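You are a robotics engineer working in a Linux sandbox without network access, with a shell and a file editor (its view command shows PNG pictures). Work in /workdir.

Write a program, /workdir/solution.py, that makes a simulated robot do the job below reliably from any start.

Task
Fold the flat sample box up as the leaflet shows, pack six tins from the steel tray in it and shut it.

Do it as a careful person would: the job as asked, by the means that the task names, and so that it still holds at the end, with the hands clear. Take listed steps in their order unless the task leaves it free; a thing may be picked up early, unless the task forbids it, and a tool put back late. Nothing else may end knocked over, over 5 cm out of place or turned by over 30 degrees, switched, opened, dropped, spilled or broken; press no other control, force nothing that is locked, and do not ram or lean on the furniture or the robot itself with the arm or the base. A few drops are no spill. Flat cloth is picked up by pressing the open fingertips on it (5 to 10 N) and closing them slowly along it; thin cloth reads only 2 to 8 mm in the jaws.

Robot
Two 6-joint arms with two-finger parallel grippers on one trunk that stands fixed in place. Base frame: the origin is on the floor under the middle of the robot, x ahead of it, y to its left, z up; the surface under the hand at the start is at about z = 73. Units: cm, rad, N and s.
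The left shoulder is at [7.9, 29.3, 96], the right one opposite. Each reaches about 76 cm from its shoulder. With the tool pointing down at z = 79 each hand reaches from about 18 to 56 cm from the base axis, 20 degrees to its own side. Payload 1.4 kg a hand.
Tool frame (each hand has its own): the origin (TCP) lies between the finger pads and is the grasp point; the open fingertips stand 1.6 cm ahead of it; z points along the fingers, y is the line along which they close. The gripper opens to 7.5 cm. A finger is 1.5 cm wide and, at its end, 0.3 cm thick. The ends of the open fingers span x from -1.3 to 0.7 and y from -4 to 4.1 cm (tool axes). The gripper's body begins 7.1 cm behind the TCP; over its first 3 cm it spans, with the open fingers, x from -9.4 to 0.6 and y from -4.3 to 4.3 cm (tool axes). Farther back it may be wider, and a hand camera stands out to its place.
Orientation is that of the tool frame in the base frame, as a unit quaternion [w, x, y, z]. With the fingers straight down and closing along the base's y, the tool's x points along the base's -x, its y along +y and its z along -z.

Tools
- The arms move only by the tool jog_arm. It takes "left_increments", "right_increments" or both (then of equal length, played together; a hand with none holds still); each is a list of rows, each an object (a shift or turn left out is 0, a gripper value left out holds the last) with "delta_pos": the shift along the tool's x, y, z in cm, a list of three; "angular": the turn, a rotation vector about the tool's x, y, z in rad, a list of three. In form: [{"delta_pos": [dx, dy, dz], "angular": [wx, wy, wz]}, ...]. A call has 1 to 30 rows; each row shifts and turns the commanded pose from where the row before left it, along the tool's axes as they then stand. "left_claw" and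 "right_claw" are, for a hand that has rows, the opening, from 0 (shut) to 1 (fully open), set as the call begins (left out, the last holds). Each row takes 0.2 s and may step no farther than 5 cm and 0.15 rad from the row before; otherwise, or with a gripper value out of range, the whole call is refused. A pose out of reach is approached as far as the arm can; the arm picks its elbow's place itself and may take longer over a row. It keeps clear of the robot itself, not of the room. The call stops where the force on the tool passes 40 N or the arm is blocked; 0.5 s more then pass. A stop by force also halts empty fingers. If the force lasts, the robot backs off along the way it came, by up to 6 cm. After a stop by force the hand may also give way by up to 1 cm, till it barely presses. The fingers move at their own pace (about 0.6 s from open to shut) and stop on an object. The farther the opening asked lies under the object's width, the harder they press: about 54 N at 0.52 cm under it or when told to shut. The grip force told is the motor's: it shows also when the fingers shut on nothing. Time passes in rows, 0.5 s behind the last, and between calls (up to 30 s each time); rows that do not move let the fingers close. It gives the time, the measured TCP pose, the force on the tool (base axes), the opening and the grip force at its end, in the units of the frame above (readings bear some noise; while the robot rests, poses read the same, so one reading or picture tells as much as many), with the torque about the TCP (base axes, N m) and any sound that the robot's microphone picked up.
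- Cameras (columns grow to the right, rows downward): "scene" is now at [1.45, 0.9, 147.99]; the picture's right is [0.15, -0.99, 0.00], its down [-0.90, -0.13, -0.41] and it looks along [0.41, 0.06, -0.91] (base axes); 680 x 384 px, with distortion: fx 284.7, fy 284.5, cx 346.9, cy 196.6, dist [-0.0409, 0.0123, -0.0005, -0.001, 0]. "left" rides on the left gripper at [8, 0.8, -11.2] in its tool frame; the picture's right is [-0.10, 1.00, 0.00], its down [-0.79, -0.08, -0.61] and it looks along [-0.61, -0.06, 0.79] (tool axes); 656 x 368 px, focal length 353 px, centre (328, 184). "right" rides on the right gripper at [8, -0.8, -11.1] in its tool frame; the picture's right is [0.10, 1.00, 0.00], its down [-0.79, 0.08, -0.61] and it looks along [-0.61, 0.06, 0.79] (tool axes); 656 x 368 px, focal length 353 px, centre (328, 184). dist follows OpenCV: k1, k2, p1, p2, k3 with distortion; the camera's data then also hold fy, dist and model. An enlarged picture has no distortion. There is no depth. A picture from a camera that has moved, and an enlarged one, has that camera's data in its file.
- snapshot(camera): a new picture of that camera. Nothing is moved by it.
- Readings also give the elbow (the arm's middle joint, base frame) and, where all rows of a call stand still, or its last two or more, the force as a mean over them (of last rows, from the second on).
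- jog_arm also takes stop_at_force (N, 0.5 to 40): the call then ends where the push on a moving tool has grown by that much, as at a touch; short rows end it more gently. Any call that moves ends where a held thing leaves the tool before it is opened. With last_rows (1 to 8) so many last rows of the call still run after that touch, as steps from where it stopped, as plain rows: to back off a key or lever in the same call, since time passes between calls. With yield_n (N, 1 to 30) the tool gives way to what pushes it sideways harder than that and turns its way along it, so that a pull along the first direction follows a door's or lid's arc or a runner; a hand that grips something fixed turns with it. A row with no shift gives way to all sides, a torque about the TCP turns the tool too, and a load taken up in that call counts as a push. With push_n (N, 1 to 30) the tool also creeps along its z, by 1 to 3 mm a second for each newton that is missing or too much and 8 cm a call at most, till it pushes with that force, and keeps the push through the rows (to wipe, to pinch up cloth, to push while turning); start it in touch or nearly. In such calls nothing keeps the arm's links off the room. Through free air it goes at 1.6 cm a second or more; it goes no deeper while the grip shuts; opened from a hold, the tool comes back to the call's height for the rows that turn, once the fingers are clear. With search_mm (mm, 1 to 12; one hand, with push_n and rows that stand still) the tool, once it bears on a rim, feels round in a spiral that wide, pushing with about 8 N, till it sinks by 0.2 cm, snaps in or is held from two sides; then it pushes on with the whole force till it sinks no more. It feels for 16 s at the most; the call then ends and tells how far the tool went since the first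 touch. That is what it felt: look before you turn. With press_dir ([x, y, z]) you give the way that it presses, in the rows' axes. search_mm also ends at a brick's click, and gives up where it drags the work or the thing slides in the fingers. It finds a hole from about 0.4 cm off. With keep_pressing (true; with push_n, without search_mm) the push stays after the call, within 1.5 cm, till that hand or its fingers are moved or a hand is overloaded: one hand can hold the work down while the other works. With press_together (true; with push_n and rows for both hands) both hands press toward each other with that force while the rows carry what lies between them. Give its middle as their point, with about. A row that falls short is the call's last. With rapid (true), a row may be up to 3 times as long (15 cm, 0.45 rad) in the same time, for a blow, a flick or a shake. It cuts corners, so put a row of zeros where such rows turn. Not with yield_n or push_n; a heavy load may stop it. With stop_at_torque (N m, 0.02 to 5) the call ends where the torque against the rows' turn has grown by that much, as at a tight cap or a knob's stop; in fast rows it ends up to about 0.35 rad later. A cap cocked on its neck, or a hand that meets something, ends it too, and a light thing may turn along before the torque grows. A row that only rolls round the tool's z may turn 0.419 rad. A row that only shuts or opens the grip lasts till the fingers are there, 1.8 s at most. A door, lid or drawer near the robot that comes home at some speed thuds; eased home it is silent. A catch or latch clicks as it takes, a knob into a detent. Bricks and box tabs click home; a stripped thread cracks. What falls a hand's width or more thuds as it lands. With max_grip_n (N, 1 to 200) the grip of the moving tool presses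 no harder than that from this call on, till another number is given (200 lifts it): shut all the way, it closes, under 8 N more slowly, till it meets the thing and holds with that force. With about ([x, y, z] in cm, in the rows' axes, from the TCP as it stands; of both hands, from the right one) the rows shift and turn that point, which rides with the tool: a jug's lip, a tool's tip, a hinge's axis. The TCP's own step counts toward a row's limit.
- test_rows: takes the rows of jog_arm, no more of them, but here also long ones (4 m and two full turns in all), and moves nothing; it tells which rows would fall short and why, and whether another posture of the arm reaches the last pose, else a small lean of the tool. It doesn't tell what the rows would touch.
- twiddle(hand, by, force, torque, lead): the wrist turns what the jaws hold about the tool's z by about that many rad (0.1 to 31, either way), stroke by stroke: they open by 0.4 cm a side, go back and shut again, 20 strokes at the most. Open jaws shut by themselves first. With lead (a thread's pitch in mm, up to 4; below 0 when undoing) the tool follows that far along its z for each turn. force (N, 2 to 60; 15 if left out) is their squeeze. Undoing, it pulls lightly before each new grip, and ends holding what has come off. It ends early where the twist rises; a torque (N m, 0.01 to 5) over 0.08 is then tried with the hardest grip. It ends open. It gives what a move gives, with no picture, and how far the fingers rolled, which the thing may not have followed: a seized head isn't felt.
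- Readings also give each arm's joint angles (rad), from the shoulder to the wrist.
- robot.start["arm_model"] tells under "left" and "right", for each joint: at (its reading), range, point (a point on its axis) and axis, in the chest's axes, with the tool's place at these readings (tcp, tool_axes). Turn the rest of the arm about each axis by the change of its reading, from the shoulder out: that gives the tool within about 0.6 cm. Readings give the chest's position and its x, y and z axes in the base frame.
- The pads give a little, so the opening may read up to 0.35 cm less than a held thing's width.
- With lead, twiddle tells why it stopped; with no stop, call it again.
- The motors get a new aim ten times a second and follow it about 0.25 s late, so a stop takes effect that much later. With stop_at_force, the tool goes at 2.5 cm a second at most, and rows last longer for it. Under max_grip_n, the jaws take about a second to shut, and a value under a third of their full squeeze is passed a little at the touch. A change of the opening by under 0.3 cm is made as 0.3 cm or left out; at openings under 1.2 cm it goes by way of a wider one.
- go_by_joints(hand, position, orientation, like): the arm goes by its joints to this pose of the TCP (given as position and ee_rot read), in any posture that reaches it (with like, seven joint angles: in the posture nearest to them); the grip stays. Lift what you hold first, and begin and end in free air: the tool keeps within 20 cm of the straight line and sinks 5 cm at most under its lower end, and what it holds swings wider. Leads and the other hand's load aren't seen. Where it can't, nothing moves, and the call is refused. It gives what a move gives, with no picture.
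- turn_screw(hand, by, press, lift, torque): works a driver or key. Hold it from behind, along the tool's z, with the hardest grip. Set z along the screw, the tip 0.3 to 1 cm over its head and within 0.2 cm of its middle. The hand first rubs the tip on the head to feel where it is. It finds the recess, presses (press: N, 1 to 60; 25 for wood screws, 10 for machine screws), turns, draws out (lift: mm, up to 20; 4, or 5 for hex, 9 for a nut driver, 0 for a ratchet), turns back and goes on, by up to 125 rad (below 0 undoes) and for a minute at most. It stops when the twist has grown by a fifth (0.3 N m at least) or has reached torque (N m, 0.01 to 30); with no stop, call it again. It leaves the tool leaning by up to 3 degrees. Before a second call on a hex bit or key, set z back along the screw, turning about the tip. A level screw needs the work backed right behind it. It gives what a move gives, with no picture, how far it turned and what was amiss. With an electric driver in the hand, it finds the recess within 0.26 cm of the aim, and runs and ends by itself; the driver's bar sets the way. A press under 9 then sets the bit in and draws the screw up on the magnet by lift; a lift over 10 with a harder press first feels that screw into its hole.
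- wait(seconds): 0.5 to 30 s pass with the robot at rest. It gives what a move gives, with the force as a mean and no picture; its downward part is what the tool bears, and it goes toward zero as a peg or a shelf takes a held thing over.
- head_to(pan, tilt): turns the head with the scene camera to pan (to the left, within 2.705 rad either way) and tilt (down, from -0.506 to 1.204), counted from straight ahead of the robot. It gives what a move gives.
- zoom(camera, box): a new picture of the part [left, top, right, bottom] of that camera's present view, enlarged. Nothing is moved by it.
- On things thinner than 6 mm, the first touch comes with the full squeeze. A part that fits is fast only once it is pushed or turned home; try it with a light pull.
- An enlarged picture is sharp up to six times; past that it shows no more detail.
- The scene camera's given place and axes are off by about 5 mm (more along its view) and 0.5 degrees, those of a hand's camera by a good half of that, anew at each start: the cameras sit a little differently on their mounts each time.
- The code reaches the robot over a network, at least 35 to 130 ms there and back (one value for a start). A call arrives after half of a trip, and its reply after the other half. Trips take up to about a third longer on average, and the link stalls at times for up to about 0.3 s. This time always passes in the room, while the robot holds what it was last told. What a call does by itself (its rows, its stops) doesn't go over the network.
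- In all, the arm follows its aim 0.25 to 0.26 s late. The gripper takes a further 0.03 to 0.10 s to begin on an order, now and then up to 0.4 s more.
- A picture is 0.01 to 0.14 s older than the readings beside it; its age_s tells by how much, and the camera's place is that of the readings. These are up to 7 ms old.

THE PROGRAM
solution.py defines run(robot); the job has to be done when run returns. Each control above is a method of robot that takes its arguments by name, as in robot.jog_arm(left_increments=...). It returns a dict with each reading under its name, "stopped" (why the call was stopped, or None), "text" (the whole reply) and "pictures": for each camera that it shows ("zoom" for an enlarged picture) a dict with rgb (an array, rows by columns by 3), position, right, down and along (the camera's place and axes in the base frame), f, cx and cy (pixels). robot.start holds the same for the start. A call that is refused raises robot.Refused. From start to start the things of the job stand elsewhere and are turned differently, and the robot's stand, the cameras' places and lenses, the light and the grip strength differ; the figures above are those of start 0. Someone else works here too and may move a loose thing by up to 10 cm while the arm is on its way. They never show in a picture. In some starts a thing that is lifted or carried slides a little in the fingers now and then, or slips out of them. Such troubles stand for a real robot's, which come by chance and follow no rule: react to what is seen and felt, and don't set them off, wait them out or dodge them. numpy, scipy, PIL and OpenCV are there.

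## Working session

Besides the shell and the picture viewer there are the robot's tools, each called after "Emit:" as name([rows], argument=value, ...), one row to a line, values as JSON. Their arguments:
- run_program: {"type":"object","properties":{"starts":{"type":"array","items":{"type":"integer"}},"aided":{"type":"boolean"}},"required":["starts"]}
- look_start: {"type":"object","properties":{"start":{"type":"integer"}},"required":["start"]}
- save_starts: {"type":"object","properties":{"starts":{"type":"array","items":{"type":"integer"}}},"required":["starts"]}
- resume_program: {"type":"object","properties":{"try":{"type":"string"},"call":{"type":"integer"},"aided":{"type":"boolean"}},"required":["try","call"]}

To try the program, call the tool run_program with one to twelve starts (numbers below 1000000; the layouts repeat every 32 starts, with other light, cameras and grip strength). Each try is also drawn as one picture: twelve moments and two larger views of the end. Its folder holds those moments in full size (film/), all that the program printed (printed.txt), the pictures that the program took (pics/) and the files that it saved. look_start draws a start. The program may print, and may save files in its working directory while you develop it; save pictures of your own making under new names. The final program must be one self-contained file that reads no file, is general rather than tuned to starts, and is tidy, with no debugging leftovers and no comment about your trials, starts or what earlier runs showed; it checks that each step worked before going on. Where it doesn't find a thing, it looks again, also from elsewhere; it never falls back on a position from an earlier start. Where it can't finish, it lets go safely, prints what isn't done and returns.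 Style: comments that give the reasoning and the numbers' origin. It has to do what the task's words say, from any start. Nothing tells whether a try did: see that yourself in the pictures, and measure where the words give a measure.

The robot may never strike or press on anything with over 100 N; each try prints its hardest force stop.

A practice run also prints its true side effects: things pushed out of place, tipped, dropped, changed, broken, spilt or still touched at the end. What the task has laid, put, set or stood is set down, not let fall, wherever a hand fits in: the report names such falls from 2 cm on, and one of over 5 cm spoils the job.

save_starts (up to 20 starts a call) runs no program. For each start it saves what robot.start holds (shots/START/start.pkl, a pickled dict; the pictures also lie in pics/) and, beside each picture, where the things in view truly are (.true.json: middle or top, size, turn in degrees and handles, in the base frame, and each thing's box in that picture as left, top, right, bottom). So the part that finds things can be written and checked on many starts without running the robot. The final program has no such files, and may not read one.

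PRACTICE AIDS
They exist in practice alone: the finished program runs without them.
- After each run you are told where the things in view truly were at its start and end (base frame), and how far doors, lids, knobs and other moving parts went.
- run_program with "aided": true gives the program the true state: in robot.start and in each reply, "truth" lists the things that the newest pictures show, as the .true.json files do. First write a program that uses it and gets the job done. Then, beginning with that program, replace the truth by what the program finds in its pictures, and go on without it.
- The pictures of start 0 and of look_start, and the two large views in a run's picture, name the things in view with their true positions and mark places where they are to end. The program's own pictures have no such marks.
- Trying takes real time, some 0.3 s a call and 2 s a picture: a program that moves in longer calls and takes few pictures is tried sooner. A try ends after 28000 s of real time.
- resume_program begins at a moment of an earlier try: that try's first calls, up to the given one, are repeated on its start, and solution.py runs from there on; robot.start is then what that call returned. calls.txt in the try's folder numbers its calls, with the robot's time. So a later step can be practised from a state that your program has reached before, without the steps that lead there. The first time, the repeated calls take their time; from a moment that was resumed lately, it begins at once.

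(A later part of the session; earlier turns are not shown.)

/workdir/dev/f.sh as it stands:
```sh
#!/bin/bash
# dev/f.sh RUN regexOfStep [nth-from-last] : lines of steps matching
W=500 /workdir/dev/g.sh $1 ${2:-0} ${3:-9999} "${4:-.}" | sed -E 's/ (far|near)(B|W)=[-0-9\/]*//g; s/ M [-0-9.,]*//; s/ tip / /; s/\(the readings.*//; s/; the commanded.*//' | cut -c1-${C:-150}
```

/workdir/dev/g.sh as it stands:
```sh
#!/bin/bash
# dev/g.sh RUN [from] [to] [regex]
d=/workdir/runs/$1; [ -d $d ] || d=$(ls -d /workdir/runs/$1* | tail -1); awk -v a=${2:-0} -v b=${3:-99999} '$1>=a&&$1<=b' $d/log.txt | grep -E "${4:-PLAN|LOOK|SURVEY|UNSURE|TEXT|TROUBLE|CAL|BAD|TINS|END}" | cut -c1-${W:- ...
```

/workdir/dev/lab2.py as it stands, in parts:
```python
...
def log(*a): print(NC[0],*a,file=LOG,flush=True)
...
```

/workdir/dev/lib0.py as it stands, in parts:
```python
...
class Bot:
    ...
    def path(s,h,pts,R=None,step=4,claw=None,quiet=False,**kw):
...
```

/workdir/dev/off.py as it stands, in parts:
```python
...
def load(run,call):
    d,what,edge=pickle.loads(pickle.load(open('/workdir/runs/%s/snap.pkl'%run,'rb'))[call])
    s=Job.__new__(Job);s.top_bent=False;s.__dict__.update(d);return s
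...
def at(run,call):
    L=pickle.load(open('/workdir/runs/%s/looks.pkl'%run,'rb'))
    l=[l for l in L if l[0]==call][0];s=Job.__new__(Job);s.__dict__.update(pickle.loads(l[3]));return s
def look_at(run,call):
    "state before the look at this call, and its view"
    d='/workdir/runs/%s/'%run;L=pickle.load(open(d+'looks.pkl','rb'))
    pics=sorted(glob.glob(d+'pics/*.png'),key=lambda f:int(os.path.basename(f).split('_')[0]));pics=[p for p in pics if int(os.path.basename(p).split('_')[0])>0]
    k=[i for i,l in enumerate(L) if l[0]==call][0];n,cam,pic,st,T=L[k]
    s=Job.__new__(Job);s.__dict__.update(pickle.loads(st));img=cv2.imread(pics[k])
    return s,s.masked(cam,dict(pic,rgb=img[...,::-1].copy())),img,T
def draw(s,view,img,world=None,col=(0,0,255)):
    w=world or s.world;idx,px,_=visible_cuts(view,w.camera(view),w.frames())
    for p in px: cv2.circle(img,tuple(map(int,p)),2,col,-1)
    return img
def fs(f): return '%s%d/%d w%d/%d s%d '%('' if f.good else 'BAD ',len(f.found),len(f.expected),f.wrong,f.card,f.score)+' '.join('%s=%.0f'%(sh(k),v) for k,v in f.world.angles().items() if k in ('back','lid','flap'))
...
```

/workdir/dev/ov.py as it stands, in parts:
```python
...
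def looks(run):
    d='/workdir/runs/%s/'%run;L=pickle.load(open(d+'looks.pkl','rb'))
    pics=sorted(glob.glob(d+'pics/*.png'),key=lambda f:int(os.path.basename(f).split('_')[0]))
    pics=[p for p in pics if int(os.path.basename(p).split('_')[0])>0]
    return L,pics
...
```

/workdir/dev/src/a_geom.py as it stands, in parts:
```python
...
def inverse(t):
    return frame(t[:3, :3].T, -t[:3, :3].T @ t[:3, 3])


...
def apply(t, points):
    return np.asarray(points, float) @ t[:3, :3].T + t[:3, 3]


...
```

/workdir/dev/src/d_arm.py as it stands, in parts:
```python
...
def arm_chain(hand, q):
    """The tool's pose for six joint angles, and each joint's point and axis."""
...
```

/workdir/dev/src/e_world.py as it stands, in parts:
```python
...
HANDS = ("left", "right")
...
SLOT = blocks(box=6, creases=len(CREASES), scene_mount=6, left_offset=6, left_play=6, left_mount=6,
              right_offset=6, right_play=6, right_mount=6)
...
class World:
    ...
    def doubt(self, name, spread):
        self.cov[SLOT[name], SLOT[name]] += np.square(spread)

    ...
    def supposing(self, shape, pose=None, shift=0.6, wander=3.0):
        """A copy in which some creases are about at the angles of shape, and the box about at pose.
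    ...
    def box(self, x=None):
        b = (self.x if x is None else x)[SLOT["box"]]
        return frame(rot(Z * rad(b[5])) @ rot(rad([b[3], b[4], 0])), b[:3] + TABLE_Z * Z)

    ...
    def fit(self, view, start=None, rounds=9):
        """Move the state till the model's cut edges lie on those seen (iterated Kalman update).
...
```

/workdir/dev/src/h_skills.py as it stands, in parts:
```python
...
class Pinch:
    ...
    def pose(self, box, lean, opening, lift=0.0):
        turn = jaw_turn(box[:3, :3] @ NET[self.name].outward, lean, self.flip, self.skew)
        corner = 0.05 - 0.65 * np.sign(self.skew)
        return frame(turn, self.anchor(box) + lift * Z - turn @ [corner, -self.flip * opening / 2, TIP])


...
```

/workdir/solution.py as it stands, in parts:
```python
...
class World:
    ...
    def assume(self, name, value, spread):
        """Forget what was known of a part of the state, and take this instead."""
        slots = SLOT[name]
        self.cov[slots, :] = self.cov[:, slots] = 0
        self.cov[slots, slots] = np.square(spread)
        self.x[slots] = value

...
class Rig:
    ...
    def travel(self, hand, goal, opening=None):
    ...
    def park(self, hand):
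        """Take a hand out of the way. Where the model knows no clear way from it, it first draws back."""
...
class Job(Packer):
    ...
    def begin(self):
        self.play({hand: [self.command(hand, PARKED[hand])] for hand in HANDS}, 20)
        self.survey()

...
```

```bash
cd /workdir; C=200 dev/f.sh 066_start21 829 870 'PLAN|TINS|TROUBLE|TEXT| tip ' | head -24;  C=200 dev/f.sh 066_start21 760 780 'TINS'; C=250 dev/f.sh 066_start27 100 330 'PLAN|TINS|TROUBLE|STEP|SURVEY|check|LOOK' | cut -c1-200
```

```text
829 r -0.5,-3.3,7.1 z -0.02,-0.00,-1.00 e -0.3,0.0,-0.5 F 1,0,-3 w 5.05 0
829 PLAN take right 27.1,19.9,74.5 z -0.04,0.25,-0.97 y -0.98,-0.17,0.00
830 r -9.7,43.6,6.0 z -0.03,0.26,-0.96 e -0.4,0.0,-0.2 F -5,-9,-0 w 6.54 0
832 r -9.3,44.5,4.3 z -0.03,0.26,-0.96 e -0.4,0.2,-0.1 F -4,-5,1 w 6.54 0
833 r -9.1,44.2,1.1 z -0.03,0.25,-0.97 e -0.5,0.2,-0.2 F 2,3,-0 w 6.54 0
834 r -9.0,44.2,1.0 z -0.03,0.25,-0.97 e -0.4,0.2,-0.3 F 4,6,1 w 4.45 45
835 r -9.2,44.4,4.1 z -0.03,0.26,-0.97 e -0.2,0.1,-0.2 F -2,-5,2 w 4.45 45
835 PLAN set right 5.5,2.6,1.4 z 0.26,-0.03,-0.97 y 0.11,0.99,-0.00
836 TEXT ["right hand out of reach, approached as far as the arm can: row 2 (row 2: the arm can't take that pose from this posture; short by 1.6 cm and 0.0 rad)"]
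836 r -9.3,44.4,5.7 z -0.03,0.26,-0.96 e 0.0,0.0,0.0 F -0,-2,1 w 4.45 45
836 TROUBLE a pose was out of reach ['pack', 'set_tin', 'carry', 'move', 'play']
837 r -9.2,44.2,1.9 z -0.03,0.26,-0.97 e -0.2,-0.1,-0.1 F 3,7,-2 w 4.45 45
838 r -8.9,44.3,1.1 z -0.02,0.26,-0.97 e -0.3,-0.1,0.0 F -5,-7,1 w 4.45 46
839 r -8.9,44.3,1.1 z -0.02,0.26,-0.97 e -0.2,-0.0,0.0 F -3,-6,1 w 5.55 0
840 r -9.1,44.1,5.8 z -0.02,0.26,-0.97 e -0.2,-0.1,-0.3 F 4,6,-1 w 5.55 0
841 r -10.7,-22.6,24.6 z -0.00,-0.00,-1.00 e 0.2,-0.1,0.2 F 5,-3,1 w 5.55 0
844 TINS 5 edge 20.0 tray 34,15,171 stand ['58,-62,94,-2'] loose 1 packed ['-5.6,2.6', '-0.2,-2.7', '4.9,-3.5', '-0.2,3.1']
848 TINS 5 edge 20.0 tray 34,15,171 stand ['58,-63,95,-1'] loose 1 packed ['-5.5,2.5', '4.9,-3.5', '-0.2,-2.7', '-0.2,3.0']
852 TINS 5 edge 20.0 tray 34,15,171 stand ['58,-61,94,-2'] loose 1 packed ['-5.6,2.6', '-0.2,-2.7', '-0.1,3.1', '4.9,-3.5']
855 TINS 4 edge 20.0 tray 34,15,171 stand ['58,-62,94,-2'] loose 0 packed ['-5.6,2.6', '4.9,-3.5', '-0.2,-2.7', '-0.1,3.1']
859 TINS 5 edge 20.0 tray 34,15,171 stand ['59,-63,95,-1'] loose 1 packed ['-5.5,2.5', '4.9,-3.5', '-0.2,-2.7', '-0.1,3.0']
863 TINS 5 edge 19.8 tray 34,15,171 stand ['58,-61,94,-2'] loose 1 packed ['-5.5,2.6', '-0.2,-2.7', '5.0,-3.5', '-0.1,3.1']
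863 PLAN -6,-3:r 6,3:r
863 TROUBLE no loose tin is within reach ['pack']
765 TINS 7 edge 20.0 tray 34,15,171 stand ['58,-62,94,-2'] loose 7 packed []
777 TINS 7 edge 20.0 tray 34,15,171 stand ['58,-62,94,-2'] loose 7 packed []
113 LOOK r 96/111 w1/223 s80 r40 box 46.3,-21.6,-23.6 44.9,-22.0,-25.0 near=80/80 nearF=-4/-3
113 STEP raising the far side t=145 real=254
113 PLAN slide right at -10,0,4 z 0.2,0.0,-1.0 | at -11,0,8 z 0.2,0.0,-1.0 to 44.0,-21.0,6.0
115 check r 57/73 w6/277 s42 box 46.5,-21.9,-23.2 44.9,-22.0,-25.0 near=80/80 nearF=-4/-3
123 SURVEY  302/313 w27/967 s283 box 43.7,-20.7,5.4 42.2,-21.2,5.0 near=78/79 nearF=-3
124 TINS 6 edge 35.8 tray 58,12,131 stand ['71,-60,97,-7'] loose 6 packed []
124 PLAN far right along 0 flip -1 skew 0 back 2.1 top 44
126 check r 20/27 w2/262 s12 box 44.6,-20.0,5.7 42.2,-21.2,5.0 near=78/79 nearF=-3
132 TROUBLE stopped in row 5 (right hand): the force on the tool passed its limit at 48 N 
137 SURVEY  302/313 w26/966 s281 box 43.8,-20.7,5.2 42.4,-21.3,4.0 near=78/79 nearF=-3
138 TINS 6 edge 35.8 tray 58,12,131 stand ['71,-60,97,-7'] loose 6 packed []
138 STEP raising the far side t=185 real=313
138 PLAN far right along -2.5 flip -1 skew 0 back 2.1 top 44
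140 check r BAD 10/20 w1/246 s1 box 43.8,-20.7,5.2 42.4,-21.3,4.0 near=78/79 nearF=-3
154 LOOK r 67/69 w1/355 s61 box 44.7,-20.7,5.1 42.7,-21.2,4.0 far=3/0 near=74/79 nearF=-3
154 STEP raising the far side t=204 real=342
154 PLAN far right along 0 flip 1 skew 0 back 2.1 top 46
156 check r 27/30 w1/217 s23 box 45.4,-20.6,4.9 42.7,-21.2,4.0 far=3/0 near=74/79 nearF=-3
168 LOOK r 73/79 w2/296 s66 box 45.5,-20.8,4.7 43.2,-21.1,4.0 far=8/4 near=74 nearF=-3
168 STEP raising the far side t=229 real=383
168 PLAN far right along 2.5 flip 1 skew 12 back 2.2 top 52
171 check r 34/35 w2/226 s31 box 46.1,-20.8,5.0 43.2,-21.1,4.0 far=8/4 near=74/79 nearF=-3
180 TROUBLE stopped in row 6 (right hand): the force on the tool passed its limit at 47 N 
185 SURVEY  301/304 w25/979 s288 box 44.4,-20.5,4.5 42.9,-21.1,4.0 far=19 near=78/79 nearF=-3
186 TINS 6 edge 35.8 tray 58,12,131 stand ['71,-60,98,-6'] loose 6 packed []
186 STEP raising the far side t=254 real=436
186 PLAN far right along 0 flip -1 skew 0 back 2.2 top 81
188 check r 32/41 w3/293 s22 box 45.0,-20.5,4.9 42.9,-21.1,4.0 far=19/19 near=78/79 nearF=-3
198 LOOK r 71/75 w4/326 s66 box 44.6,-20.6,5.2 42.3,-21.1,4.0 far=34/34 near=77 nearF=-3
198 STEP raising the far side t=275 real=471
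198 PLAN far right along 0 flip -1 skew 0 back 2.8 top 120
200 check r 64/67 w3/313 s60 box 44.4,-20.7,5.2 42.3,-21.1,4.0 far=34/34 near=77/79 nearF=-3
211 LOOK r 70/77 w2/320 s65 box 44.4,-20.6,5.0 42.4,-21.1,4.0 far=59/59 near=77/79 nearF=-3
211 STEP raising the far side t=295 real=506
211 PLAN far right along 0 flip -1 skew 0 back 4.3 top 138
213 check r 71/74 w3/339 s67 box 44.3,-20.6,5.3 42.4,-21.1,4.0 far=59/59 near=77/79 nearF=-3
229 LOOK r 65/67 w5/319 s59 r20 box 44.0,-20.6,5.2 42.2,-21.1,5.0 far=81/82 farF=-2/-2 near=76/79 nearF=-3
229 STEP folding the far back ear in t=316 real=542
229 PLAN right m-0.5 z 0.1,0.3,-0.9 | at -3,15,2 z -0.0,-0.3,-1.0
239 check l 53/53 w4/283 s50 box 43.8,-20.7,6.3 42.2,-21.1,5.0 far=83/82 farF=-3/-2 near=78/79 nearF=-3/-3
245 check r 20/33 w21/248 s-1 box 43.8,-22.0,-7.9 42.2,-21.1,5.0 far=83/82 farF=-3/-2 near=78 nearF=-3/-3
245 TROUBLE the box has moved ['fold_ear', 'turn', 'approach', 'check']
253 SURVEY  297/299 w26/943 s282 r256 box 43.6,-20.4,5.6 42.2,-21.1,5.0 far=82 farF=-3 near=78/79 nearF=-3
254 TINS 6 edge 35.5 tray 58,12,131 stand ['71,-60,97,-6'] loose 6 packed []
254 STEP folding the far back ear in t=363 real=623
254 PLAN right m-0.6 z 0.1,0.3,-0.9 | at -3,15,2 z -0.0,-0.3,-1.0
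256 check l 52/52 w4/283 s49 box 43.9,-20.7,6.4 42.2,-21.1,5.0 far=82/82 farF=-3/-2 near=78/79 nearF=-3/-3
262 check r 33/52 w7/265 s14 box 43.7,-19.8,0.3 42.2,-21.1,5.0 far=82/82 farF=-3/-2 near=78 nearF=-3/-3
270 LOOK r 99/106 w3/321 s89 r76 box 43.4,-20.1,5.6 42.2,-21.1,5.0 far=71/71 farF=-3/-2 near=78 nearF=-3/-3
270 STEP folding the far back ear in t=390 real=665
270 TROUBLE the hands can't reach the box for this ['fold_ear', 'arrange']
278 SURVEY  299/302 w26/961 s286 box 43.6,-20.4,5.5 42.2,-21.1,5.0 far=70 farF=-3 near=78/79 nearF=-3
279 TINS 6 edge 35.5 tray 58,12,131 stand ['71,-60,97,-6'] loose 6 packed []
279 STEP folding the far back ear in t=408 real=703
279 TROUBLE the hands can't reach the box for this ['fold_ear', 'arrange']
281 SURVEY  299/302 w23/962 s288 box 43.6,-20.4,5.5 42.2,-21.1,5.0 far=70 farF=-3 near=78/79 nearF=-3
282 TINS 6 edge 35.5 tray 58,12,131 stand ['71,-60,97,-6'] loose 6 packed []
282 STEP folding the far back ear in t=408 real=718
282 TROUBLE the hands can't reach the box for this ['fold_ear', 'arrange']
284 SURVEY  299/302 w24/963 s287 box 43.6,-20.4,5.5 42.2,-21.1,5.0 far=70 farF=-3 near=78/79 nearF=-3
285 TINS 6 edge 35.5 tray 58,12,131 stand ['71,-60,97,-6'] loose 6 packed []
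```

```bash
cd /workdir; C=200 dev/f.sh 066_start27 229 270 ' tip |TEXT' | head -40; cat > dev/t.py <<'E'
exec(open('/workdir/dev/off.py').read())
ims=[]
for run,call in (('066_start27',245),('066_start27',262)):
    s,view,img,T=look_at(run,call)
    print(s.world.joints['right'].round(2), view.pose[:3,3].round(1))
    draw(s,view,img)
    f=s.world.supposing({},s.world.box(),0.6,wander=1.5).fit(view);print(fs(f));draw(s,view,img,f.world,(255,255,0))
    ims.append(img)
for run,call in (('066_start21',844),('066_start21',843)):
    try:
        s,view,img,T=look_at(run,call);ims.append(cv2.resize(img,(656,368)))
    except Exception as e: print(e);ims.append(ims[0]*0)
cv2.imwrite('/tmp/o.png',np.vstack([np.hstack(ims[:2]),np.hstack(ims[2:4])]))
L=pickle.load(open('/workdir/runs/066_start21/looks.pkl','rb'));print([(l[0],l[1]) for l in L if 755<l[0]<870])
E
python3 dev/t.py
```

```text
230 r -14.3,-24.6,24.5 z 0.00,-0.02,-1.00 e -0.0,-0.3,0.1 F 5,-3,1 w 7.49 0
231 l -10.6,14.6,10.4 z -0.23,-0.20,-0.95 e 0.2,0.3,0.2 F 0,1,1 w 7.5 0
233 l -0.8,14.8,9.9 z 0.38,-0.44,-0.81 e 0.2,0.4,-0.3 F 2,-3,-2 w 7.5 0
236 l -14.2,10.1,10.5 z -0.06,-0.58,-0.81 e 0.1,0.3,-0.1 F -2,4,1 w 7.5 0
238 l -2.6,14.8,3.6 z -0.02,-0.26,-0.97 e 0.2,0.2,0.1 F -4,5,1 w 0.0 41
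240 l -2.6,14.9,1.1 z -0.02,-0.26,-0.97 e 0.2,0.3,0.1 F -4,4,2 w 0.0 41
241 l -2.5,14.8,0.5 z -0.02,-0.26,-0.97 e 0.3,0.2,0.2 F -4,4,4 w 0.0 41
242 l -2.6,14.9,0.3 z -0.02,-0.26,-0.96 e 0.2,0.2,0.5 F -1,3,9 w 0.0 42
243 l -2.8,15.1,0.1 z -0.03,-0.25,-0.97 e 0.6,-2.3,2.0 F -0,2,17 w 0.0 42
244 r 10.7,-11.3,6.7 z 0.05,0.33,-0.94 e -0.6,-0.0,0.2 F 11,-2,-0 w 4.59 0
246 r 13.0,-7.1,6.9 z -0.02,0.34,-0.94 e -0.1,0.0,0.1 F 2,0,1 w 7.49 0
247 r 10.3,-7.5,10.8 z -0.03,0.34,-0.94 e -0.3,-0.0,-0.3 F 0,1,-3 w 7.49 0
248 l -6.2,15.1,0.5 z 0.04,-0.26,-0.97 e 0.4,-0.1,0.4 F -1,1,1 w 0.0 41
249 l -6.6,16.2,4.8 z 0.03,-0.24,-0.97 e 0.1,0.1,-0.2 F -0,-1,-2 w 0.0 42
250 l -21.9,57.5,24.4 z 0.00,0.00,-1.00 e 0.0,0.1,0.1 F 4,1,1 w 0.0 42
251 r -8.1,-25.7,24.4 z 0.01,-0.01,-1.00 e 0.2,-0.2,-0.0 F 4,-1,0 w 7.49 0
255 l -2.6,14.8,3.4 z -0.02,-0.25,-0.97 e 0.2,0.1,0.0 F -3,4,3 w 0.0 42
257 l -2.5,14.8,1.1 z -0.02,-0.26,-0.97 e 0.4,0.2,0.0 F -1,1,1 w 0.0 41
258 l -2.5,14.7,0.5 z -0.02,-0.26,-0.97 e 0.3,0.1,0.3 F 1,0,4 w 0.0 41
259 l -2.6,14.8,0.4 z -0.02,-0.26,-0.97 e 0.3,0.1,0.6 F -0,2,9 w 0.0 42
260 l -2.7,15.1,0.1 z -0.03,-0.25,-0.97 e 0.7,-2.3,1.9 F 3,-0,18 w 0.0 42
261 r 10.9,-11.5,6.6 z 0.09,0.33,-0.94 e -0.3,-0.1,0.2 F 0,-0,2 w 4.59 0
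263 r 10.1,-11.3,2.3 z 0.08,0.34,-0.94 e -0.5,-0.1,-0.1 F -9,2,1 w 4.59 0
264 r 7.6,-10.7,2.6 z 0.09,0.34,-0.94 e -0.4,-0.1,-0.1 F -6,2,1 w 0.57 0
265 r 8.8,-3.7,2.8 z -0.01,-0.40,-0.92 e -0.3,-0.0,0.1 F -8,-2,1 w 0.0 13
266 r 9.0,-3.7,2.6 z -0.02,-0.40,-0.92 e -0.3,-0.1,0.1 F 0,1,1 w 0.0 13
267 r 5.6,-8.0,2.7 z 0.34,0.05,-0.94 e -0.3,-0.2,-0.1 F 1,-0,-1 w 0.0 14
268 r 5.7,-8.0,2.8 z 0.34,0.05,-0.94 e -0.3,-0.2,-0.1 F -0,-0,-1 w 2.0 0
269 r 6.0,-8.0,6.9 z 0.34,0.05,-0.94 e -0.3,-0.1,-0.1 F 4,-0,-3 w 2.0 0
[-0.08  1.2   0.62  1.43  1.21 -1.21] [ 51.6 -42.9  89.1]
BAD 18/54 w10/243 s-17 back=-0 lid=-0 flap=-0
[-0.08  1.15  0.72  1.34  1.21 -1.2 ] [ 51.5 -43.   88.9]
BAD 23/53 w5/264 s-1 back=0 lid=0 flap=-0
[(762, 'scene'), (763, 'scene'), (764, 'scene'), (765, 'scene'), (767, 'right'), (774, 'scene'), (775, 'scene'), (776, 'scene'), (777, 'scene'), (779, 'right'), (785, 'right'), (792, 'right'), (798, 'right'), (805, 'right'), (811, 'right'), (818, 'right'), (824, 'right'), (831, 'right'), (842, 'scene'), (843, 'scene'), (844, 'scene'), (846, 'scene'), (847, 'scene'), (848, 'scene'), (850, 'scene'), (851, 'scene'), (852, 'scene'), (854, 'scene'), (855, 'scene'), (857, 'scene'), (858, 'scene'), (859, 'scene'), (861, 'scene'), (862, 'scene'), (863, 'scene'), (865, 'scene'), (866, 'scene'), (867, 'scene'), (869, 'scene')]
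```

View /tmp/o.png

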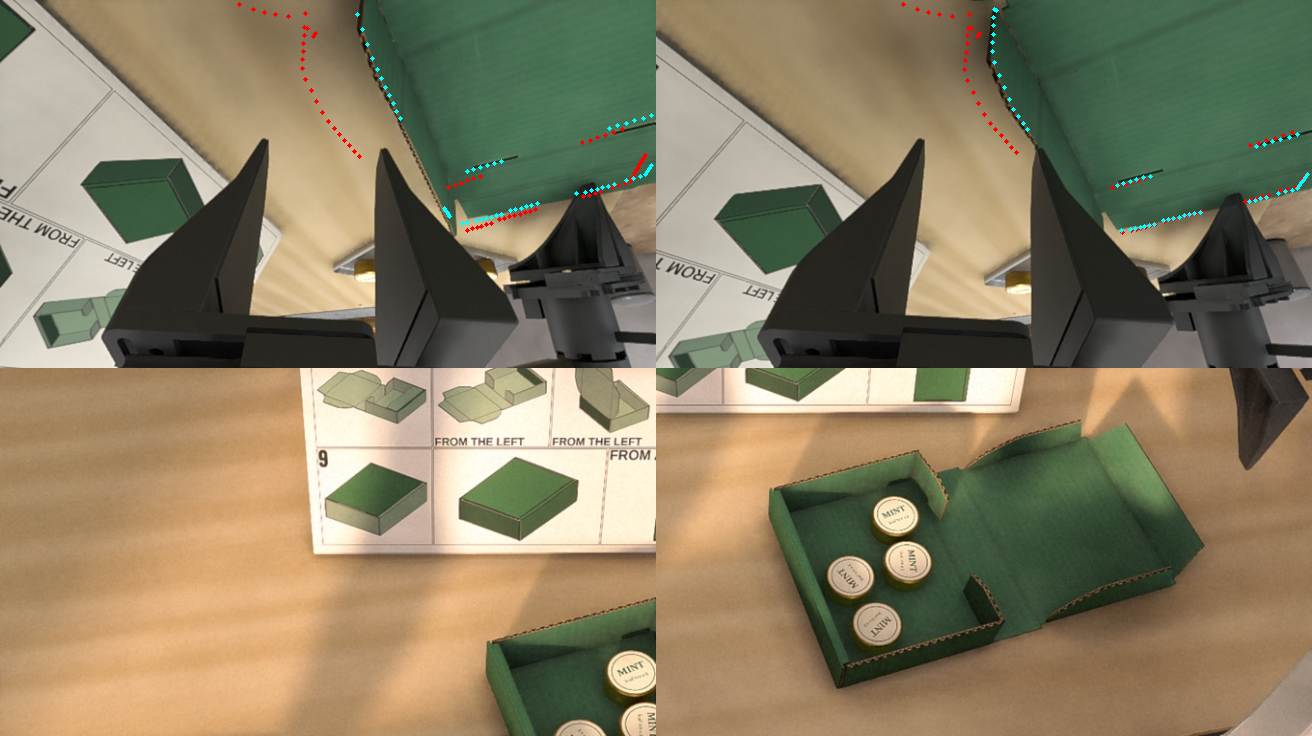

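```bash
cd /workdir; cat > dev/t.py <<'E'
exec(open('/workdir/dev/off.py').read())
rows=[]
for d in sorted(glob.glob('/workdir/runs/066_*')):
    L=pickle.load(open(d+'/looks.pkl','rb'))
    for hand in HANDS:
        R=[]
        for n,cam,pic,st,T in L:
            if cam!=hand: continue
            w=pickle.loads(st)['world'];tool=arm_chain(hand,w.joints[hand])[0]
            R.append((n,apply(inverse(tool),pic['position']),w.joints[hand][2]-.24,pic['age_s']))
        if not R: continue
        m=np.median([r[1] for r in R],0)
        rows+=[(np.linalg.norm(r[1]-m),os.path.basename(d),hand,r[0],r[2],r[3]) for r in R]
rows.sort(reverse=True)
print(len(rows),np.percentile([r[0] for r in rows],[50,75,90,97]).round(2))
for r in rows[:14]: print('%.2f %s %s %d bend %.2f age %.2f'%r)
print([r for r in rows if r[1]=='066_start27' and r[3] in(245,262) or r[1]=='066_start12' and r[3]==642])
E
python3 dev/t.py; sed -n 243,246p runs/066_start27/calls.txt; sed -n 260,263p runs/066_start27/calls.txt; sed -n 640,643p runs/066_start12/calls.txt
```

```text
1078 [0.06 0.08 0.11 0.15]
0.28 066_start3 left 283 bend 1.97 age 0.02
0.26 066_start8 left 681 bend 1.60 age 0.09
0.25 066_start3 left 240 bend 1.78 age 0.03
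0.22 066_start5 left 216 bend 1.47 age 0.01
0.22 066_start3 left 747 bend 1.07 age 0.02
0.21 066_start5 left 236 bend 0.93 age 0.04
0.19 066_start3 left 855 bend 1.15 age 0.04
0.19 066_start7 left 617 bend 1.52 age 0.12
0.19 066_start5 right 12 bend 1.57 age 0.05
0.19 066_start11 right 750 bend 0.43 age 0.03
0.19 066_start3 left 626 bend 1.56 age 0.04
0.18 066_start7 left 839 bend 1.11 age 0.14
0.18 066_start8 right 289 bend 0.54 age 0.10
0.18 066_start12 right 196 bend 0.71 age 0.08
[(np.float64(0.1498343662181543), '066_start12', 'right', 642, np.float64(0.42100000000000004), 0.066), (np.float64(0.10384928364853879), '066_start27', 'right', 262, np.float64(0.476), 0.041), (np.float64(0.061908610373844736), '066_start27', 'right', 245, np.float64(0.376), 0.036)]
243 348.2 s jog_arm
244 351.3 s jog_arm
245 351.4 s snapshot
246 352.8 s jog_arm
260 373.9 s jog_arm
261 376.8 s jog_arm
262 376.9 s snapshot
263 378.6 s jog_arm
640 893.5 s jog_arm
641 897.7 s jog_arm
642 897.9 s snapshot
643 899.1 s jog_arm
```

```bash
cd /workdir; cat > dev/t.py <<'E'
exec(open('/workdir/dev/off.py').read())
from multiprocessing import Pool
def one(a):
    run,call=a
    s,view,img,T=look_at(run,call);hand=view.camera
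    w=s.world.supposing({},None,wander=1.0)
    w.doubt(hand+'_play',[1,2,3,4,2,2])
    best=max((w.fit(view,g,12) for g in (w.x,*np.random.default_rng(0).multivariate_normal(w.x,w.cov,10))),key=lambda f:f.score)
    d=(best.world.x-s.world.x)
    return '%s %d %s q %s dq %s %s'%(run,call,hand[0],s.world.joints[hand].round(2),(d[SLOT[hand+'_play']]+d[SLOT[hand+'_offset']]).round(1),fs(best)[:26])
jobs=[('066_start27',245),('066_start27',262),('066_start27',270),('066_start27',126),('066_start27',140),('066_start27',156),('066_start27',171),('066_start27',188),('066_start27',200),('066_start8',289),('066_start12',196)]
with Pool(2) as P:
    for r in P.map(one,jobs): print(r)
s=at('066_start27',245);print(s.world.x[SLOT['right_offset']],s.world.x[SLOT['scene_mount']])
E
python3 dev/t.py
```

```text
066_start27 245 r q [-0.08  1.2   0.62  1.43  1.21 -1.21] dq [-0.3 -1.6 -2.  -2.2 -0.7 -0.9] 70/81 w3/265 s59 back=0 li
066_start27 262 r q [-0.08  1.15  0.72  1.34  1.21 -1.2 ] dq [-0.3 -0.4 -0.6 -1.3 -0.7 -0.9] 46/59 w1/267 s36 back=0 li
066_start27 270 r q [ 0.03  0.65  1.65  0.6   1.52 -0.15] dq [-0.6 -1.   1.3  0.4  0.1  1.7] 62/103 w12/328 s26 back=-0
066_start27 126 r q [ 0.28  1.24  0.76  1.27  1.55 -1.41] dq [-0.  -0.3  2.5 -1.1 -0.1  0.1] 21/24 w2/239 s17 back=-0 l
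066_start27 140 r q [ 0.23  1.24  0.79  1.26  1.54 -1.46] dq [-0.1  0.4  0.9  0.5  0.4 -0.1] 12/18 w1/231 s6 back=-0 li
066_start27 156 r q [0.11 1.28 0.7  1.32 1.54 1.54] dq [ 0.   0.   0.5  1.  -0.  -0. ] 27/32 w1/216 s22 back=-0 l
066_start27 171 r q [0.09 1.32 0.61 1.32 1.34 1.53] dq [-0.   0.1  0.5  0.7 -0.   0.1] 34/35 w2/223 s31 back=-0 l
066_start27 188 r q [ 0.29  1.13  0.9   1.18  1.57 -1.4 ] dq [ 0.4 -0.3  2.3 -1.8 -0.6  0.4] 36/39 w3/274 s32 back=-0 l
066_start27 200 r q [ 0.29  1.09  0.93  1.2   1.57 -1.42] dq [ 0.2  0.5 -0.9  0.5  0.2  0.2] 64/67 w3/314 s60 back=-0 l
066_start8 289 r q [0.38 1.11 0.78 1.3  1.54 1.88] dq [ 0.2  0.1  0.6  0.  -0.3  0.1] 38/40 w10/333 s31 back=-0 
066_start12 196 r q [ 0.06  1.03  0.95  1.21  1.59 -1.71] dq [-1.1  0.1 -0.9  0.4 -1.1  0.2] 42/49 w9/345 s31 back=-0 l
[ 0.98 -1.79  2.67 -6.18  0.92  2.92] [ 0.65  0.32 -0.    0.18 -0.77  0.77]
```

```bash
cd /workdir; cat dev/mk.sh; cat > dev/settle.py <<'E'

def run(robot):
    job=Job(robot);job.begin();job.world.assume("right_offset",0,1)
    def grey(): 
        r=robot.snapshot(camera='right');p=r['pictures']['right'];return cv2.cvtColor(p['rgb'],cv2.COLOR_RGB2GRAY)[:150].astype(np.float32),p
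    for q in ([-0.08,1.1,0.62,1.43,1.21,-1.21],[-0.08,1.1,0.62,1.43,1.21,-1.21],[0.8,1.15,0.66,0.6,1.5,0.1],[0.8,1.15,0.66,0.6,1.5,0.1],[0.3,1.0,0.95,1.2,1.57,-1.4],[0.3,0.6,1.7,0.8,1.57,0.5]):
        goal=arm_chain('right',np.array(q))[0]
        try: job.travel('right',goal,4.6)
        except Trouble as e: print(e);continue
        r0=job.last
        ims=[grey(),grey()];r=robot.wait(seconds=0.5);ims.append(grey());r=robot.wait(seconds=1.5);ims.append(grey())
        print(q,goal[:3,3].round(1),[(np.round(cv2.phaseCorrelate(a[0],ims[-1][0])[0],1).tolist(),a[1]['age_s']) for a in ims[:-1]],(np.array(r['right_joint angles'])-r0['right_joint angles']).round(3))
        job.park('right')
E
dev/mk.sh settle; tail -5 solution.py | cut -c1-100
```

```text
#!/bin/bash
# dev build: dev/mk.sh [extra files]; final: dev/mk.sh final
cd /workdir
if [ "$1" = final ]; then cat dev/src/*.py > solution.py; else cat dev/src/*.py dev/lab2.py $(for e in "$@"; do echo dev/$e.py; done) > solution.py; fi
python3 -c "import ast;ast.parse(open('solution.py').read())"; python3 -m pyflakes solution.py 2>/dev/null | head
        except Trouble as e: print(e);continue
        r0=job.last
        ims=[grey(),grey()];r=robot.wait(seconds=0.5);ims.append(grey());r=robot.wait(seconds=1.5);i
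        print(q,goal[:3,3].round(1),[(np.round(cv2.phaseCorrelate(a[0],ims[-1][0])[0],1).tolist(),a[
        job.park('right')
```

Emit:
run_program(starts=[27])

```text
start 27: the program ran to its end; ended at 71 s after 53 calls; force stops 0; side effects: none; picture: runs/067_start27/film.png
truly, at the start (base frame, cm): flat sample box middle [51.1, -23.6, 73.1], turned 152.0 degrees; tin middle [64.8, 7.8, 74.5], turned 13.0 degrees; flat sample box inside top [51.0, -23.8, 73.3], turned 152.0 degrees; tin middle [54.1, 8.8, 74.5], turned 36.0 degrees; tin middle [55.0, 19.5, 74.5], turned 105.0 degrees; tin middle [58.9, 3.0, 74.5], turned -10.0 degrees; tin middle [59.9, 13.7, 74.5], turned 59.0 degrees; tin middle [49.2, 14.6, 74.5], turned 82.0 degrees; flat sample box right side middle [40.4, -18.0, 73.1], turned to 0.0 degrees (shut 90.0, open 0.0); flat sample box right back ear middle [35.7, -26.9, 73.1], turned to 0.0 degrees (shut 90.0, open 0.0); flat sample box right front ear middle [45.2, -8.9, 73.1], turned to -0.0 degrees (shut 90.0, open 0.0); flat sample box right lid wing middle [31.9, -36.2, 73.1], turned to 0.0 degrees (shut 90.0, open 0.0); flat sample box back wall middle [46.4, -32.6, 73.1], turned to -0.0 degrees (shut 90.0, open 0.0); flat sample box front wall middle [55.8, -14.7, 73.1], turned to -0.0 degrees (shut 90.0, open 0.0); steel tray middle [57.0, 11.2, 73.6], turned 40.0 degrees; flat sample box wall top middle [57.1, -12.2, 73.1], turned to -0.0 degrees (shut 90.0, open 0.0)
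truly, at the end (base frame, cm): flat sample box middle [51.1, -23.6, 73.1], turned 152.0 degrees; tin middle [64.8, 7.8, 74.5], turned 13.0 degrees; flat sample box inside top [51.0, -23.8, 73.3], turned 152.0 degrees; tin middle [54.1, 8.8, 74.5], turned 36.0 degrees; tin middle [55.0, 19.5, 74.5], turned 105.0 degrees; tin middle [58.9, 3.0, 74.5], turned -10.0 degrees; tin middle [59.9, 13.7, 74.5], turned 59.0 degrees; tin middle [49.2, 14.6, 74.5], turned 82.0 degrees; flat sample box lid flap middle [37.6, -49.2, 73.1], turned to 0.0 degrees (shut 90.0, open 0.0); flat sample box right lid wing middle [31.9, -36.2, 73.1], turned to 0.0 degrees (shut 90.0, open 0.0); flat sample box lid middle [41.9, -41.1, 73.1], turned to -0.0 degrees (shut 90.0, open 0.0); flat sample box left lid wing middle [51.5, -46.5, 73.1], turned to 0.0 degrees (shut 90.0, open 0.0); flat sample box right back ear middle [35.7, -26.9, 73.1], turned to 0.0 degrees (shut 90.0, open 0.0); flat sample box back wall middle [46.4, -32.6, 73.1], turned to -0.0 degrees (shut 90.0, open 0.0); flat sample box left back ear middle [57.1, -38.2, 73.1], turned to 0.0 degrees (shut 90.0, open 0.0); flat sample box right side middle [40.4, -18.0, 73.1], turned to 0.0 degrees (shut 90.0, open 0.0)
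truly, parts that move: flat sample box right side turns from 90 (shut) to 0 (open) degrees: 0 at the start, 0 to 0 on the way, 0 at the end; flat sample box right back ear turns from 90 (shut) to 0 (open) degrees: 0 at the start, 0 to 0 on the way, 0 at the end; flat sample box right front ear turns from 90 (shut) to 0 (open) degrees: -0 at the start, -0 to -0 on the way, -0 at the end; flat sample box right lid wing turns from 90 (shut) to 0 (open) degrees: 0 at the start, 0 to 0 on the way, 0 at the end; flat sample box back wall turns from 90 (shut) to 0 (open) degrees: -0 at the start, -0 to -0 on the way, -0 at the end; flat sample box front wall turns from 90 (shut) to 0 (open) degrees: -0 at the start, -0 to -0 on the way, -0 at the end; flat sample box wall top turns from 90 (shut) to 0 (open) degrees: -0 at the start, -0 to -0 on the way, -0 at the end; flat sample box lid flap turns from 90 (shut) to 0 (open) degrees: 0 at the start, 0 to 0 on the way, 0 at the end
[-0.08, 1.1, 0.62, 1.43, 1.21, -1.21] [ 54.9 -31.9  85.9] [([0.2, -0.1], 0.051), ([0.4, -8.5], 0.027), ([0.4, 0.2], 0.042)] [ 0.    0.    0.    0.   -0.01 -0.   -0.01]
[-0.08, 1.1, 0.62, 1.43, 1.21, -1.21] [ 54.9 -31.9  85.9] [([0.5, 0.1], 0.039), ([0.3, 0.1], 0.026), ([0.4, -0.0], 0.027)] [ 0.    0.    0.    0.01 -0.01  0.    0.  ]
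[0.8, 1.15, 0.66, 0.6, 1.5, 0.1] [49.5 17.1 86.1] [([0.6, 0.6], 0.027), ([0.7, 0.5], 0.024), ([0.6, 0.4], 0.032)] [-0.  0.  0. -0.  0.  0.  0.]
[0.8, 1.15, 0.66, 0.6, 1.5, 0.1] [49.5 17.1 86.1] [([0.5, -0.8], 0.048), ([0.5, -0.8], 0.025), ([0.5, -0.5], 0.046)] [ 0.   -0.    0.    0.01 -0.    0.    0.  ]
[0.3, 1.0, 0.95, 1.2, 1.57, -1.4] [ 53.4 -19.9  82.8] [([0.8, 0.1], 0.046), ([0.8, 0.1], 0.023), ([0.6, 0.0], 0.021)] [0. 0. 0. 0. 0. 0. 0.]
[0.3, 0.6, 1.7, 0.8, 1.57, 0.5] [ 40.1 -17.2  81.8] [([1.6, -0.0], 0.036), ([1.6, -0.0], 0.046), ([0.6, 0.1], 0.034)] [-0.  0.  0.  0.  0. -0.  0.]
```

```bash
cd /workdir; ls runs/067_start27/pics/*right.png | tr '\n' ' '; python3 - <<'E'
import cv2,glob,numpy as np,json
P=sorted(glob.glob('/workdir/runs/067_start27/pics/*right.png'))[1:]
I=[cv2.imread(p) for p in P]
def mix(a,b): 
    g=lambda x:cv2.cvtColor(x,cv2.COLOR_BGR2GRAY);return np.dstack([g(a),g(b),g(b)])
cv2.imwrite('/tmp/o.png',np.hstack([mix(I[0],I[4]),mix(I[8],I[12])]))
E
cat runs/066_start27/pics/*right.json 2>/dev/null | head -c 600; ls runs/066_start27/pics | sed -n 1,5p; python3 - <<'E'
import pickle
L=pickle.load(open('/workdir/runs/066_start27/looks.pkl','rb'))
import numpy as np
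for l in L:
    if l[0] in (245,262): print(l[0],{k:np.round(v,3) for k,v in l[2].items() if k!='model'})
E
```

```text
runs/067_start27/pics/000_right.png runs/067_start27/pics/007_right.png runs/067_start27/pics/008_right.png runs/067_start27/pics/011_right.png runs/067_start27/pics/013_right.png runs/067_start27/pics/017_right.png runs/067_start27/pics/018_right.png runs/067_start27/pics/020_right.png runs/067_start27/pics/022_right.png runs/067_start27/pics/027_right.png runs/067_start27/pics/028_right.png runs/067_start27/pics/030_right.png runs/067_start27/pics/032_right.png runs/067_start27/pics/037_right.png runs/067_start27/pics/038_right.png runs/067_start27/pics/040_right.png runs/067_start27/pics/042_right.png runs/067_start27/pics/046_right.png runs/067_start27/pics/047_right.png runs/067_start27/pics/049_right.png runs/067_start27/pics/052_right.png runs/067_start27/pics/056_right.png runs/067_start27/pics/057_right.png runs/067_start27/pics/059_right.png runs/067_start27/pics/061_right.png {"position": [22.1, -15.27, 111.93], "right": [-0.1046, 0.9946, 0.003], "down": [0.7901, 0.0813, 0.6076], "along": [0.6041, 0.066, -0.7942], "f": 352.8, "cx": 328.0, "cy": 184.0, "age_s": 0.027}{"position": [33.87, -26.35, 96.0], "right": [-0.5883, 0.8086, 0.0054], "down": [0.6451, 0.4652, 0.6062], "along": [0.4876, 0.3601, -0.7953], "f": 352.8, "cx": 328.0, "cy": 184.0, "age_s": 0.02}{"position": [29.78, -19.49, 97.18], "right": [0.9069, 0.0374, 0.4198], "down": [-0.0656, -0.9714, 0.2284], "along": [0.4162, -0.2346, -0.8785], "f": 352.8, "cx": 328.0, "cy": 184.0, "age_s": 0.042}{"position": [000_left.json
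000_left.png
000_right.json
000_right.png
000_scene.json
245 {'position': array([ 51.55, -42.89,  89.1 ]), 'right': array([-0.927,  0.32 ,  0.196]), 'down': array([0.335, 0.469, 0.817]), 'along': array([ 0.17 ,  0.823, -0.542]), 'f': np.float64(352.8), 'cx': np.float64(328.0), 'cy': np.float64(184.0), 'age_s': np.float64(0.036)}
262 {'position': array([ 51.5 , -42.95,  88.94]), 'right': array([-0.929,  0.332,  0.163]), 'down': array([0.312, 0.467, 0.827]), 'along': array([ 0.199,  0.819, -0.538]), 'f': np.float64(352.8), 'cx': np.float64(328.0), 'cy': np.float64(184.0), 'age_s': np.float64(0.041)}
```

View /tmp/o.png

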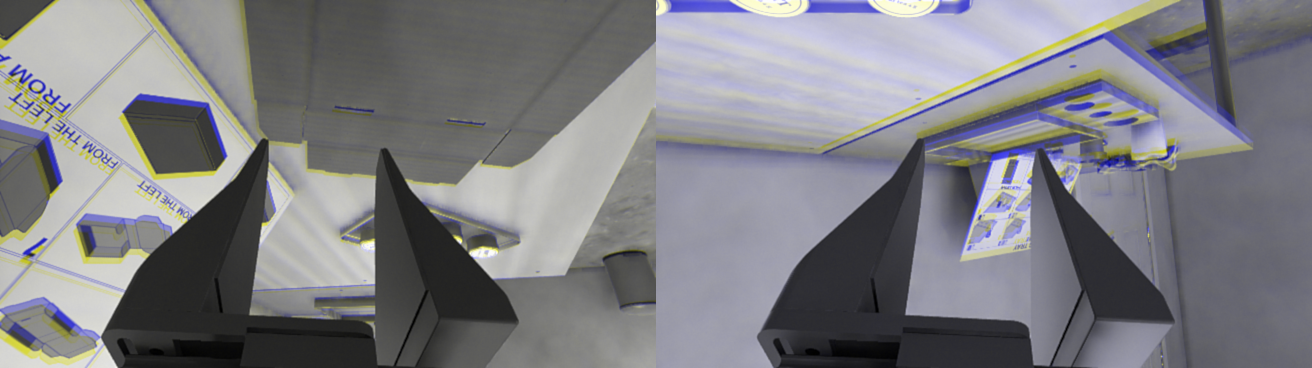

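```bash
cd /workdir; cat > dev/t.py <<'E'
exec(open('/workdir/dev/off.py').read())
from multiprocessing import Pool
import re
jobs=[];tot=0
for d in sorted(glob.glob('/workdir/runs/066_*')):
    prev=None;step=''
    for l in open(d+'/log.txt'):
        if ' STEP ' in l: step=l.split(' STEP ')[1].split(' t=')[0]
        m=re.match(r'(\d+) (check|LOOK|SURVEY|CAL) +(\w )?(BAD )?(\d+)/(\d+) .* box ([-0-9.,]+) ([-0-9.,]+)',l)
        if not m: continue
        b=np.array(eval(m[7]));t=np.array(eval(m[8]));e=b-t
        if m[2]=='check':
            tot+=1
            if m[4] or int(m[5])<0.75*int(m[6]) or prev is not None and (np.hypot(*(e-prev)[:2])>1.0 or abs(e-prev)[2]>3.5): jobs.append((os.path.basename(d),int(m[1]),step[:22],(m[4] or '')+m[5]+'/'+m[6],(e-prev).round(1)))
        prev=e
def one(a):
    run,call,step,txt,e=a
    s,view,img,T=look_at(run,call);hand=view.camera
    w=s.world.supposing({},s.world.box(),0.3,wander=1.5)
    w.doubt(hand+'_play',[0.5,1,1.5,2,1,1])
    best=max((w.fit(view,g,12) for g in (w.x,*np.random.default_rng(0).multivariate_normal(w.x,w.cov,3))),key=lambda f:f.score)
    d=(best.world.x-s.world.x);q=s.world.joints[hand]
    return '%s %d %s %s %s %s| bend %.2f j4 %.2f pitch %.2f dq %s %s'%(run[9:],call,hand[0],step,txt,e,q[2]-.24,q[3],q[1:4].sum(),(d[SLOT[hand+'_play']]+d[SLOT[hand+'_offset']]).round(1)[1:4],fs(best).split(' back')[0])
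print(len(jobs),tot)
with Pool(2) as P:
    for r in P.map(one,jobs): print(r)
E
time python3 dev/t.py
```

```text
40 581
1 728 r packing the tins BAD 8/12 [0. 0. 0.]| bend 2.08 j4 0.58 pitch 3.13 dq [ 0.5  0.5 -0.3] BAD 7/11 w11/197 s-1
1 785 r packing the tins 26/35 [-0.1  0.6 -0.7]| bend 1.46 j4 0.83 pitch 3.13 dq [ 0.3  0.6 -2.2] 31/34 w9/332 s23
1 837 r packing the tins BAD 14/34 [0. 0. 0.]| bend 1.49 j4 0.55 pitch 2.85 dq [ 1.8 -0.2 -3.5] BAD 16/31 w9/103 s-1
1 863 r packing the tins BAD 17/39 [0. 0. 0.]| bend 1.43 j4 0.83 pitch 3.13 dq [ 1.1 -0.4 -1.2] BAD 19/38 w10/192 s-1
1 928 r shutting the lid BAD 18/33 [0.  0.5 0. ]| bend 1.18 j4 1.27 pitch 3.53 dq [0.5 0.2 0.5] BAD 20/32 w11/40 s4
11 258 r folding the near front 43/44 [ 1.   0.3 -0.7]| bend 2.19 j4 0.37 pitch 2.96 dq [-1.3  0.6  1. ] 46/47 w5/161 s40
12 259 r folding the near front 42/47 [-0.2  1.1  1.5]| bend 2.03 j4 0.39 pitch 2.93 dq [-0.   0.8 -0.4] 48/52 w7/188 s39
12 416 r doubling the front wal 41/43 [-0.6  0.9  1.2]| bend 1.31 j4 0.83 pitch 3.06 dq [-0.2 -0.1 -0.4] 42/46 w12/275 s30
12 635 r packing the tins 25/40 [ 0.   0.2 -1.1]| bend 1.43 j4 0.99 pitch 3.33 dq [ 0.1  1.  -2. ] 34/39 w18/342 s19
12 673 l packing the tins 52/72 [ 0.9 -0.7 -1.1]| bend 0.25 j4 0.97 pitch 2.73 dq [ 0.   0.3 -0. ] 66/71 w15/309 s54
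12 700 r packing the tins 14/21 [-0.1  0.6 -0.2]| bend 0.98 j4 0.97 pitch 3.08 dq [-0.3 -0.6  0.6] 16/20 w14/218 s4
15 662 r packing the tins BAD 10/36 [0. 0. 0.]| bend 1.96 j4 0.15 pitch 2.64 dq [ 2.  -0.1 -3.6] BAD 23/39 w5/106 s4
15 675 r packing the tins BAD 18/38 [0. 0. 0.]| bend 2.20 j4 0.09 pitch 2.65 dq [ 0.6 -0.4 -1.2] BAD 16/37 w18/129 s-10
15 739 r shutting the lid BAD 32/40 [0. 0. 0.]| bend 1.09 j4 1.42 pitch 3.61 dq [-0.2  0.1 -0.6] BAD 32/39 w21/61 s15
21 755 r packing the tins 18/25 [-0.4  0.7 -0.4]| bend 0.94 j4 1.11 pitch 3.21 dq [-0.3 -0.4  0.8] 20/22 w11/276 s12
27 13 r raising the near side 66/104 [-0.6 -0.3 -0.9]| bend 0.57 j4 1.25 pitch 3.25 dq [-0.5 -0.1 -2.1] 94/103 w5/369 s84
27 126 r raising the far side 20/27 [0.9 0.7 0.3]| bend 0.52 j4 1.27 pitch 3.28 dq [ 0.2  1.3 -0.7] 18/26 w2/241 s10
27 140 r raising the far side BAD 10/20 [0. 0. 0.]| bend 0.55 j4 1.26 pitch 3.29 dq [0.4 0.8 0.4] 12/18 w1/230 s6
27 245 r folding the far back e 20/33 [  0.   -1.3 -14.2]| bend 0.38 j4 1.43 pitch 3.25 dq [-1.2 -2.  -2.4] 67/81 w3/259 s53
27 262 r folding the far back e 33/52 [-0.2  0.9 -6.1]| bend 0.48 j4 1.34 pitch 3.21 dq [-0.4 -0.7 -1.3] 46/59 w1/267 s35
28 668 r packing the tins 36/55 [ 0.2  0.7 -1. ]| bend 1.40 j4 1.12 pitch 3.45 dq [ 0.4  0.9 -1.4] 43/51 w26/324 s23
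28 694 r packing the tins 25/38 [-1.1  0.3  1.2]| bend 1.73 j4 0.26 pitch 2.69 dq [ 1.2 -0.3 -1.8] 30/37 w5/106 s21
3 679 r packing the tins 17/23 [-0.1  0.7 -0.3]| bend 0.97 j4 0.98 pitch 3.08 dq [-0.2 -0.4  0.6] 18/21 w13/271 s8
3 711 r packing the tins 29/39 [-0.4  0.4  0. ]| bend 1.46 j4 0.51 pitch 2.80 dq [ 1.  -0.3 -1.1] 47/49 w6/199 s41
3 739 r packing the tins 23/35 [ 0.2  0.1 -0.1]| bend 1.42 j4 0.79 pitch 3.07 dq [ 0.3  0.7 -2. ] 31/34 w8/321 s23
3 894 l shutting the lid BAD 16/22 [ 0.1 -0.6  0. ]| bend 0.94 j4 0.76 pitch 2.82 dq [-0.3  0.2  0.1] BAD 19/23 w19/79 s5
7 659 r packing the tins 17/23 [-0.1  0.7  0. ]| bend 0.73 j4 1.19 pitch 3.18 dq [-0.1 -0.2  0.4] 18/23 w14/279 s6
7 701 r packing the tins 28/40 [-1.6 -1.2  4.4]| bend 2.17 j4 -0.17 pitch 2.48 dq [ 2.3  0.2 -4.9] 28/40 w7/144 s8
7 727 r packing the tins 53/80 [ 1.5  1.9 -4.9]| bend 1.69 j4 0.78 pitch 3.17 dq [-0.5  2.4 -0.7] 63/77 w22/358 s37
7 753 r packing the tins 23/38 [-0.2 -1.1  1.2]| bend 1.34 j4 0.67 pitch 2.91 dq [ 1.4 -0.2 -2.6] BAD 21/38 w7/125 s4
7 767 r packing the tins BAD 24/42 [0. 0. 0.]| bend 1.88 j4 0.33 pitch 2.79 dq [-0.2  0.   0.1] BAD 24/42 w19/182 s1
7 815 r packing the tins 37/53 [-0.1  0.3 -2.2]| bend 1.89 j4 0.52 pitch 2.96 dq [-0.   1.5 -2.8] 46/54 w9/142 s34
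7 861 l shutting the lid 59/81 [ 0.1 -0.3  0.4]| bend 0.60 j4 0.64 pitch 2.65 dq [-0.5  0.   1.2] 61/82 w8/333 s41
7 867 r shutting the lid BAD 27/30 [0.  0.2 1. ]| bend 1.04 j4 1.35 pitch 3.55 dq [-0.1 -0.2 -0.3] BAD 28/29 w10/34 s21
8 307 r folding the near front 39/39 [ 1.   0.3 -0.1]| bend 2.05 j4 0.42 pitch 2.95 dq [-0.5 -0.   1. ] 32/32 w7/153 s27
8 730 r packing the tins 25/41 [-0.3  0.3 -2.2]| bend 2.17 j4 -0.24 pitch 2.41 dq [ 0.7  0.8 -2.5] 34/40 w5/167 s25
8 868 r packing the tins 46/64 [-0.1 -0.1  0.1]| bend 1.63 j4 0.73 pitch 3.10 dq [ 0.4  0.7 -2. ] 54/65 w24/371 s33
8 921 r packing the tins 62/83 [ 0.1 -0.2  0.2]| bend 2.19 j4 0.07 pitch 2.62 dq [ 0.2  0.6 -1.4] 69/84 w11/149 s52
8 967 r shutting the lid BAD 24/41 [-0.1  0.2  0. ]| bend 0.95 j4 1.25 pitch 3.43 dq [-1.  -0.   0.4] BAD 36/50 w16/43 s17
8 1001 l shutting the lid BAD 4/43 [ 0.6 -3.2  0. ]| bend 1.06 j4 0.69 pitch 2.80 dq [ 1.3 -1.2 -2.6] BAD 39/42 w43/147 s10
real	0m11.421s
user	0m22.109s
sys	0m0.180s
```

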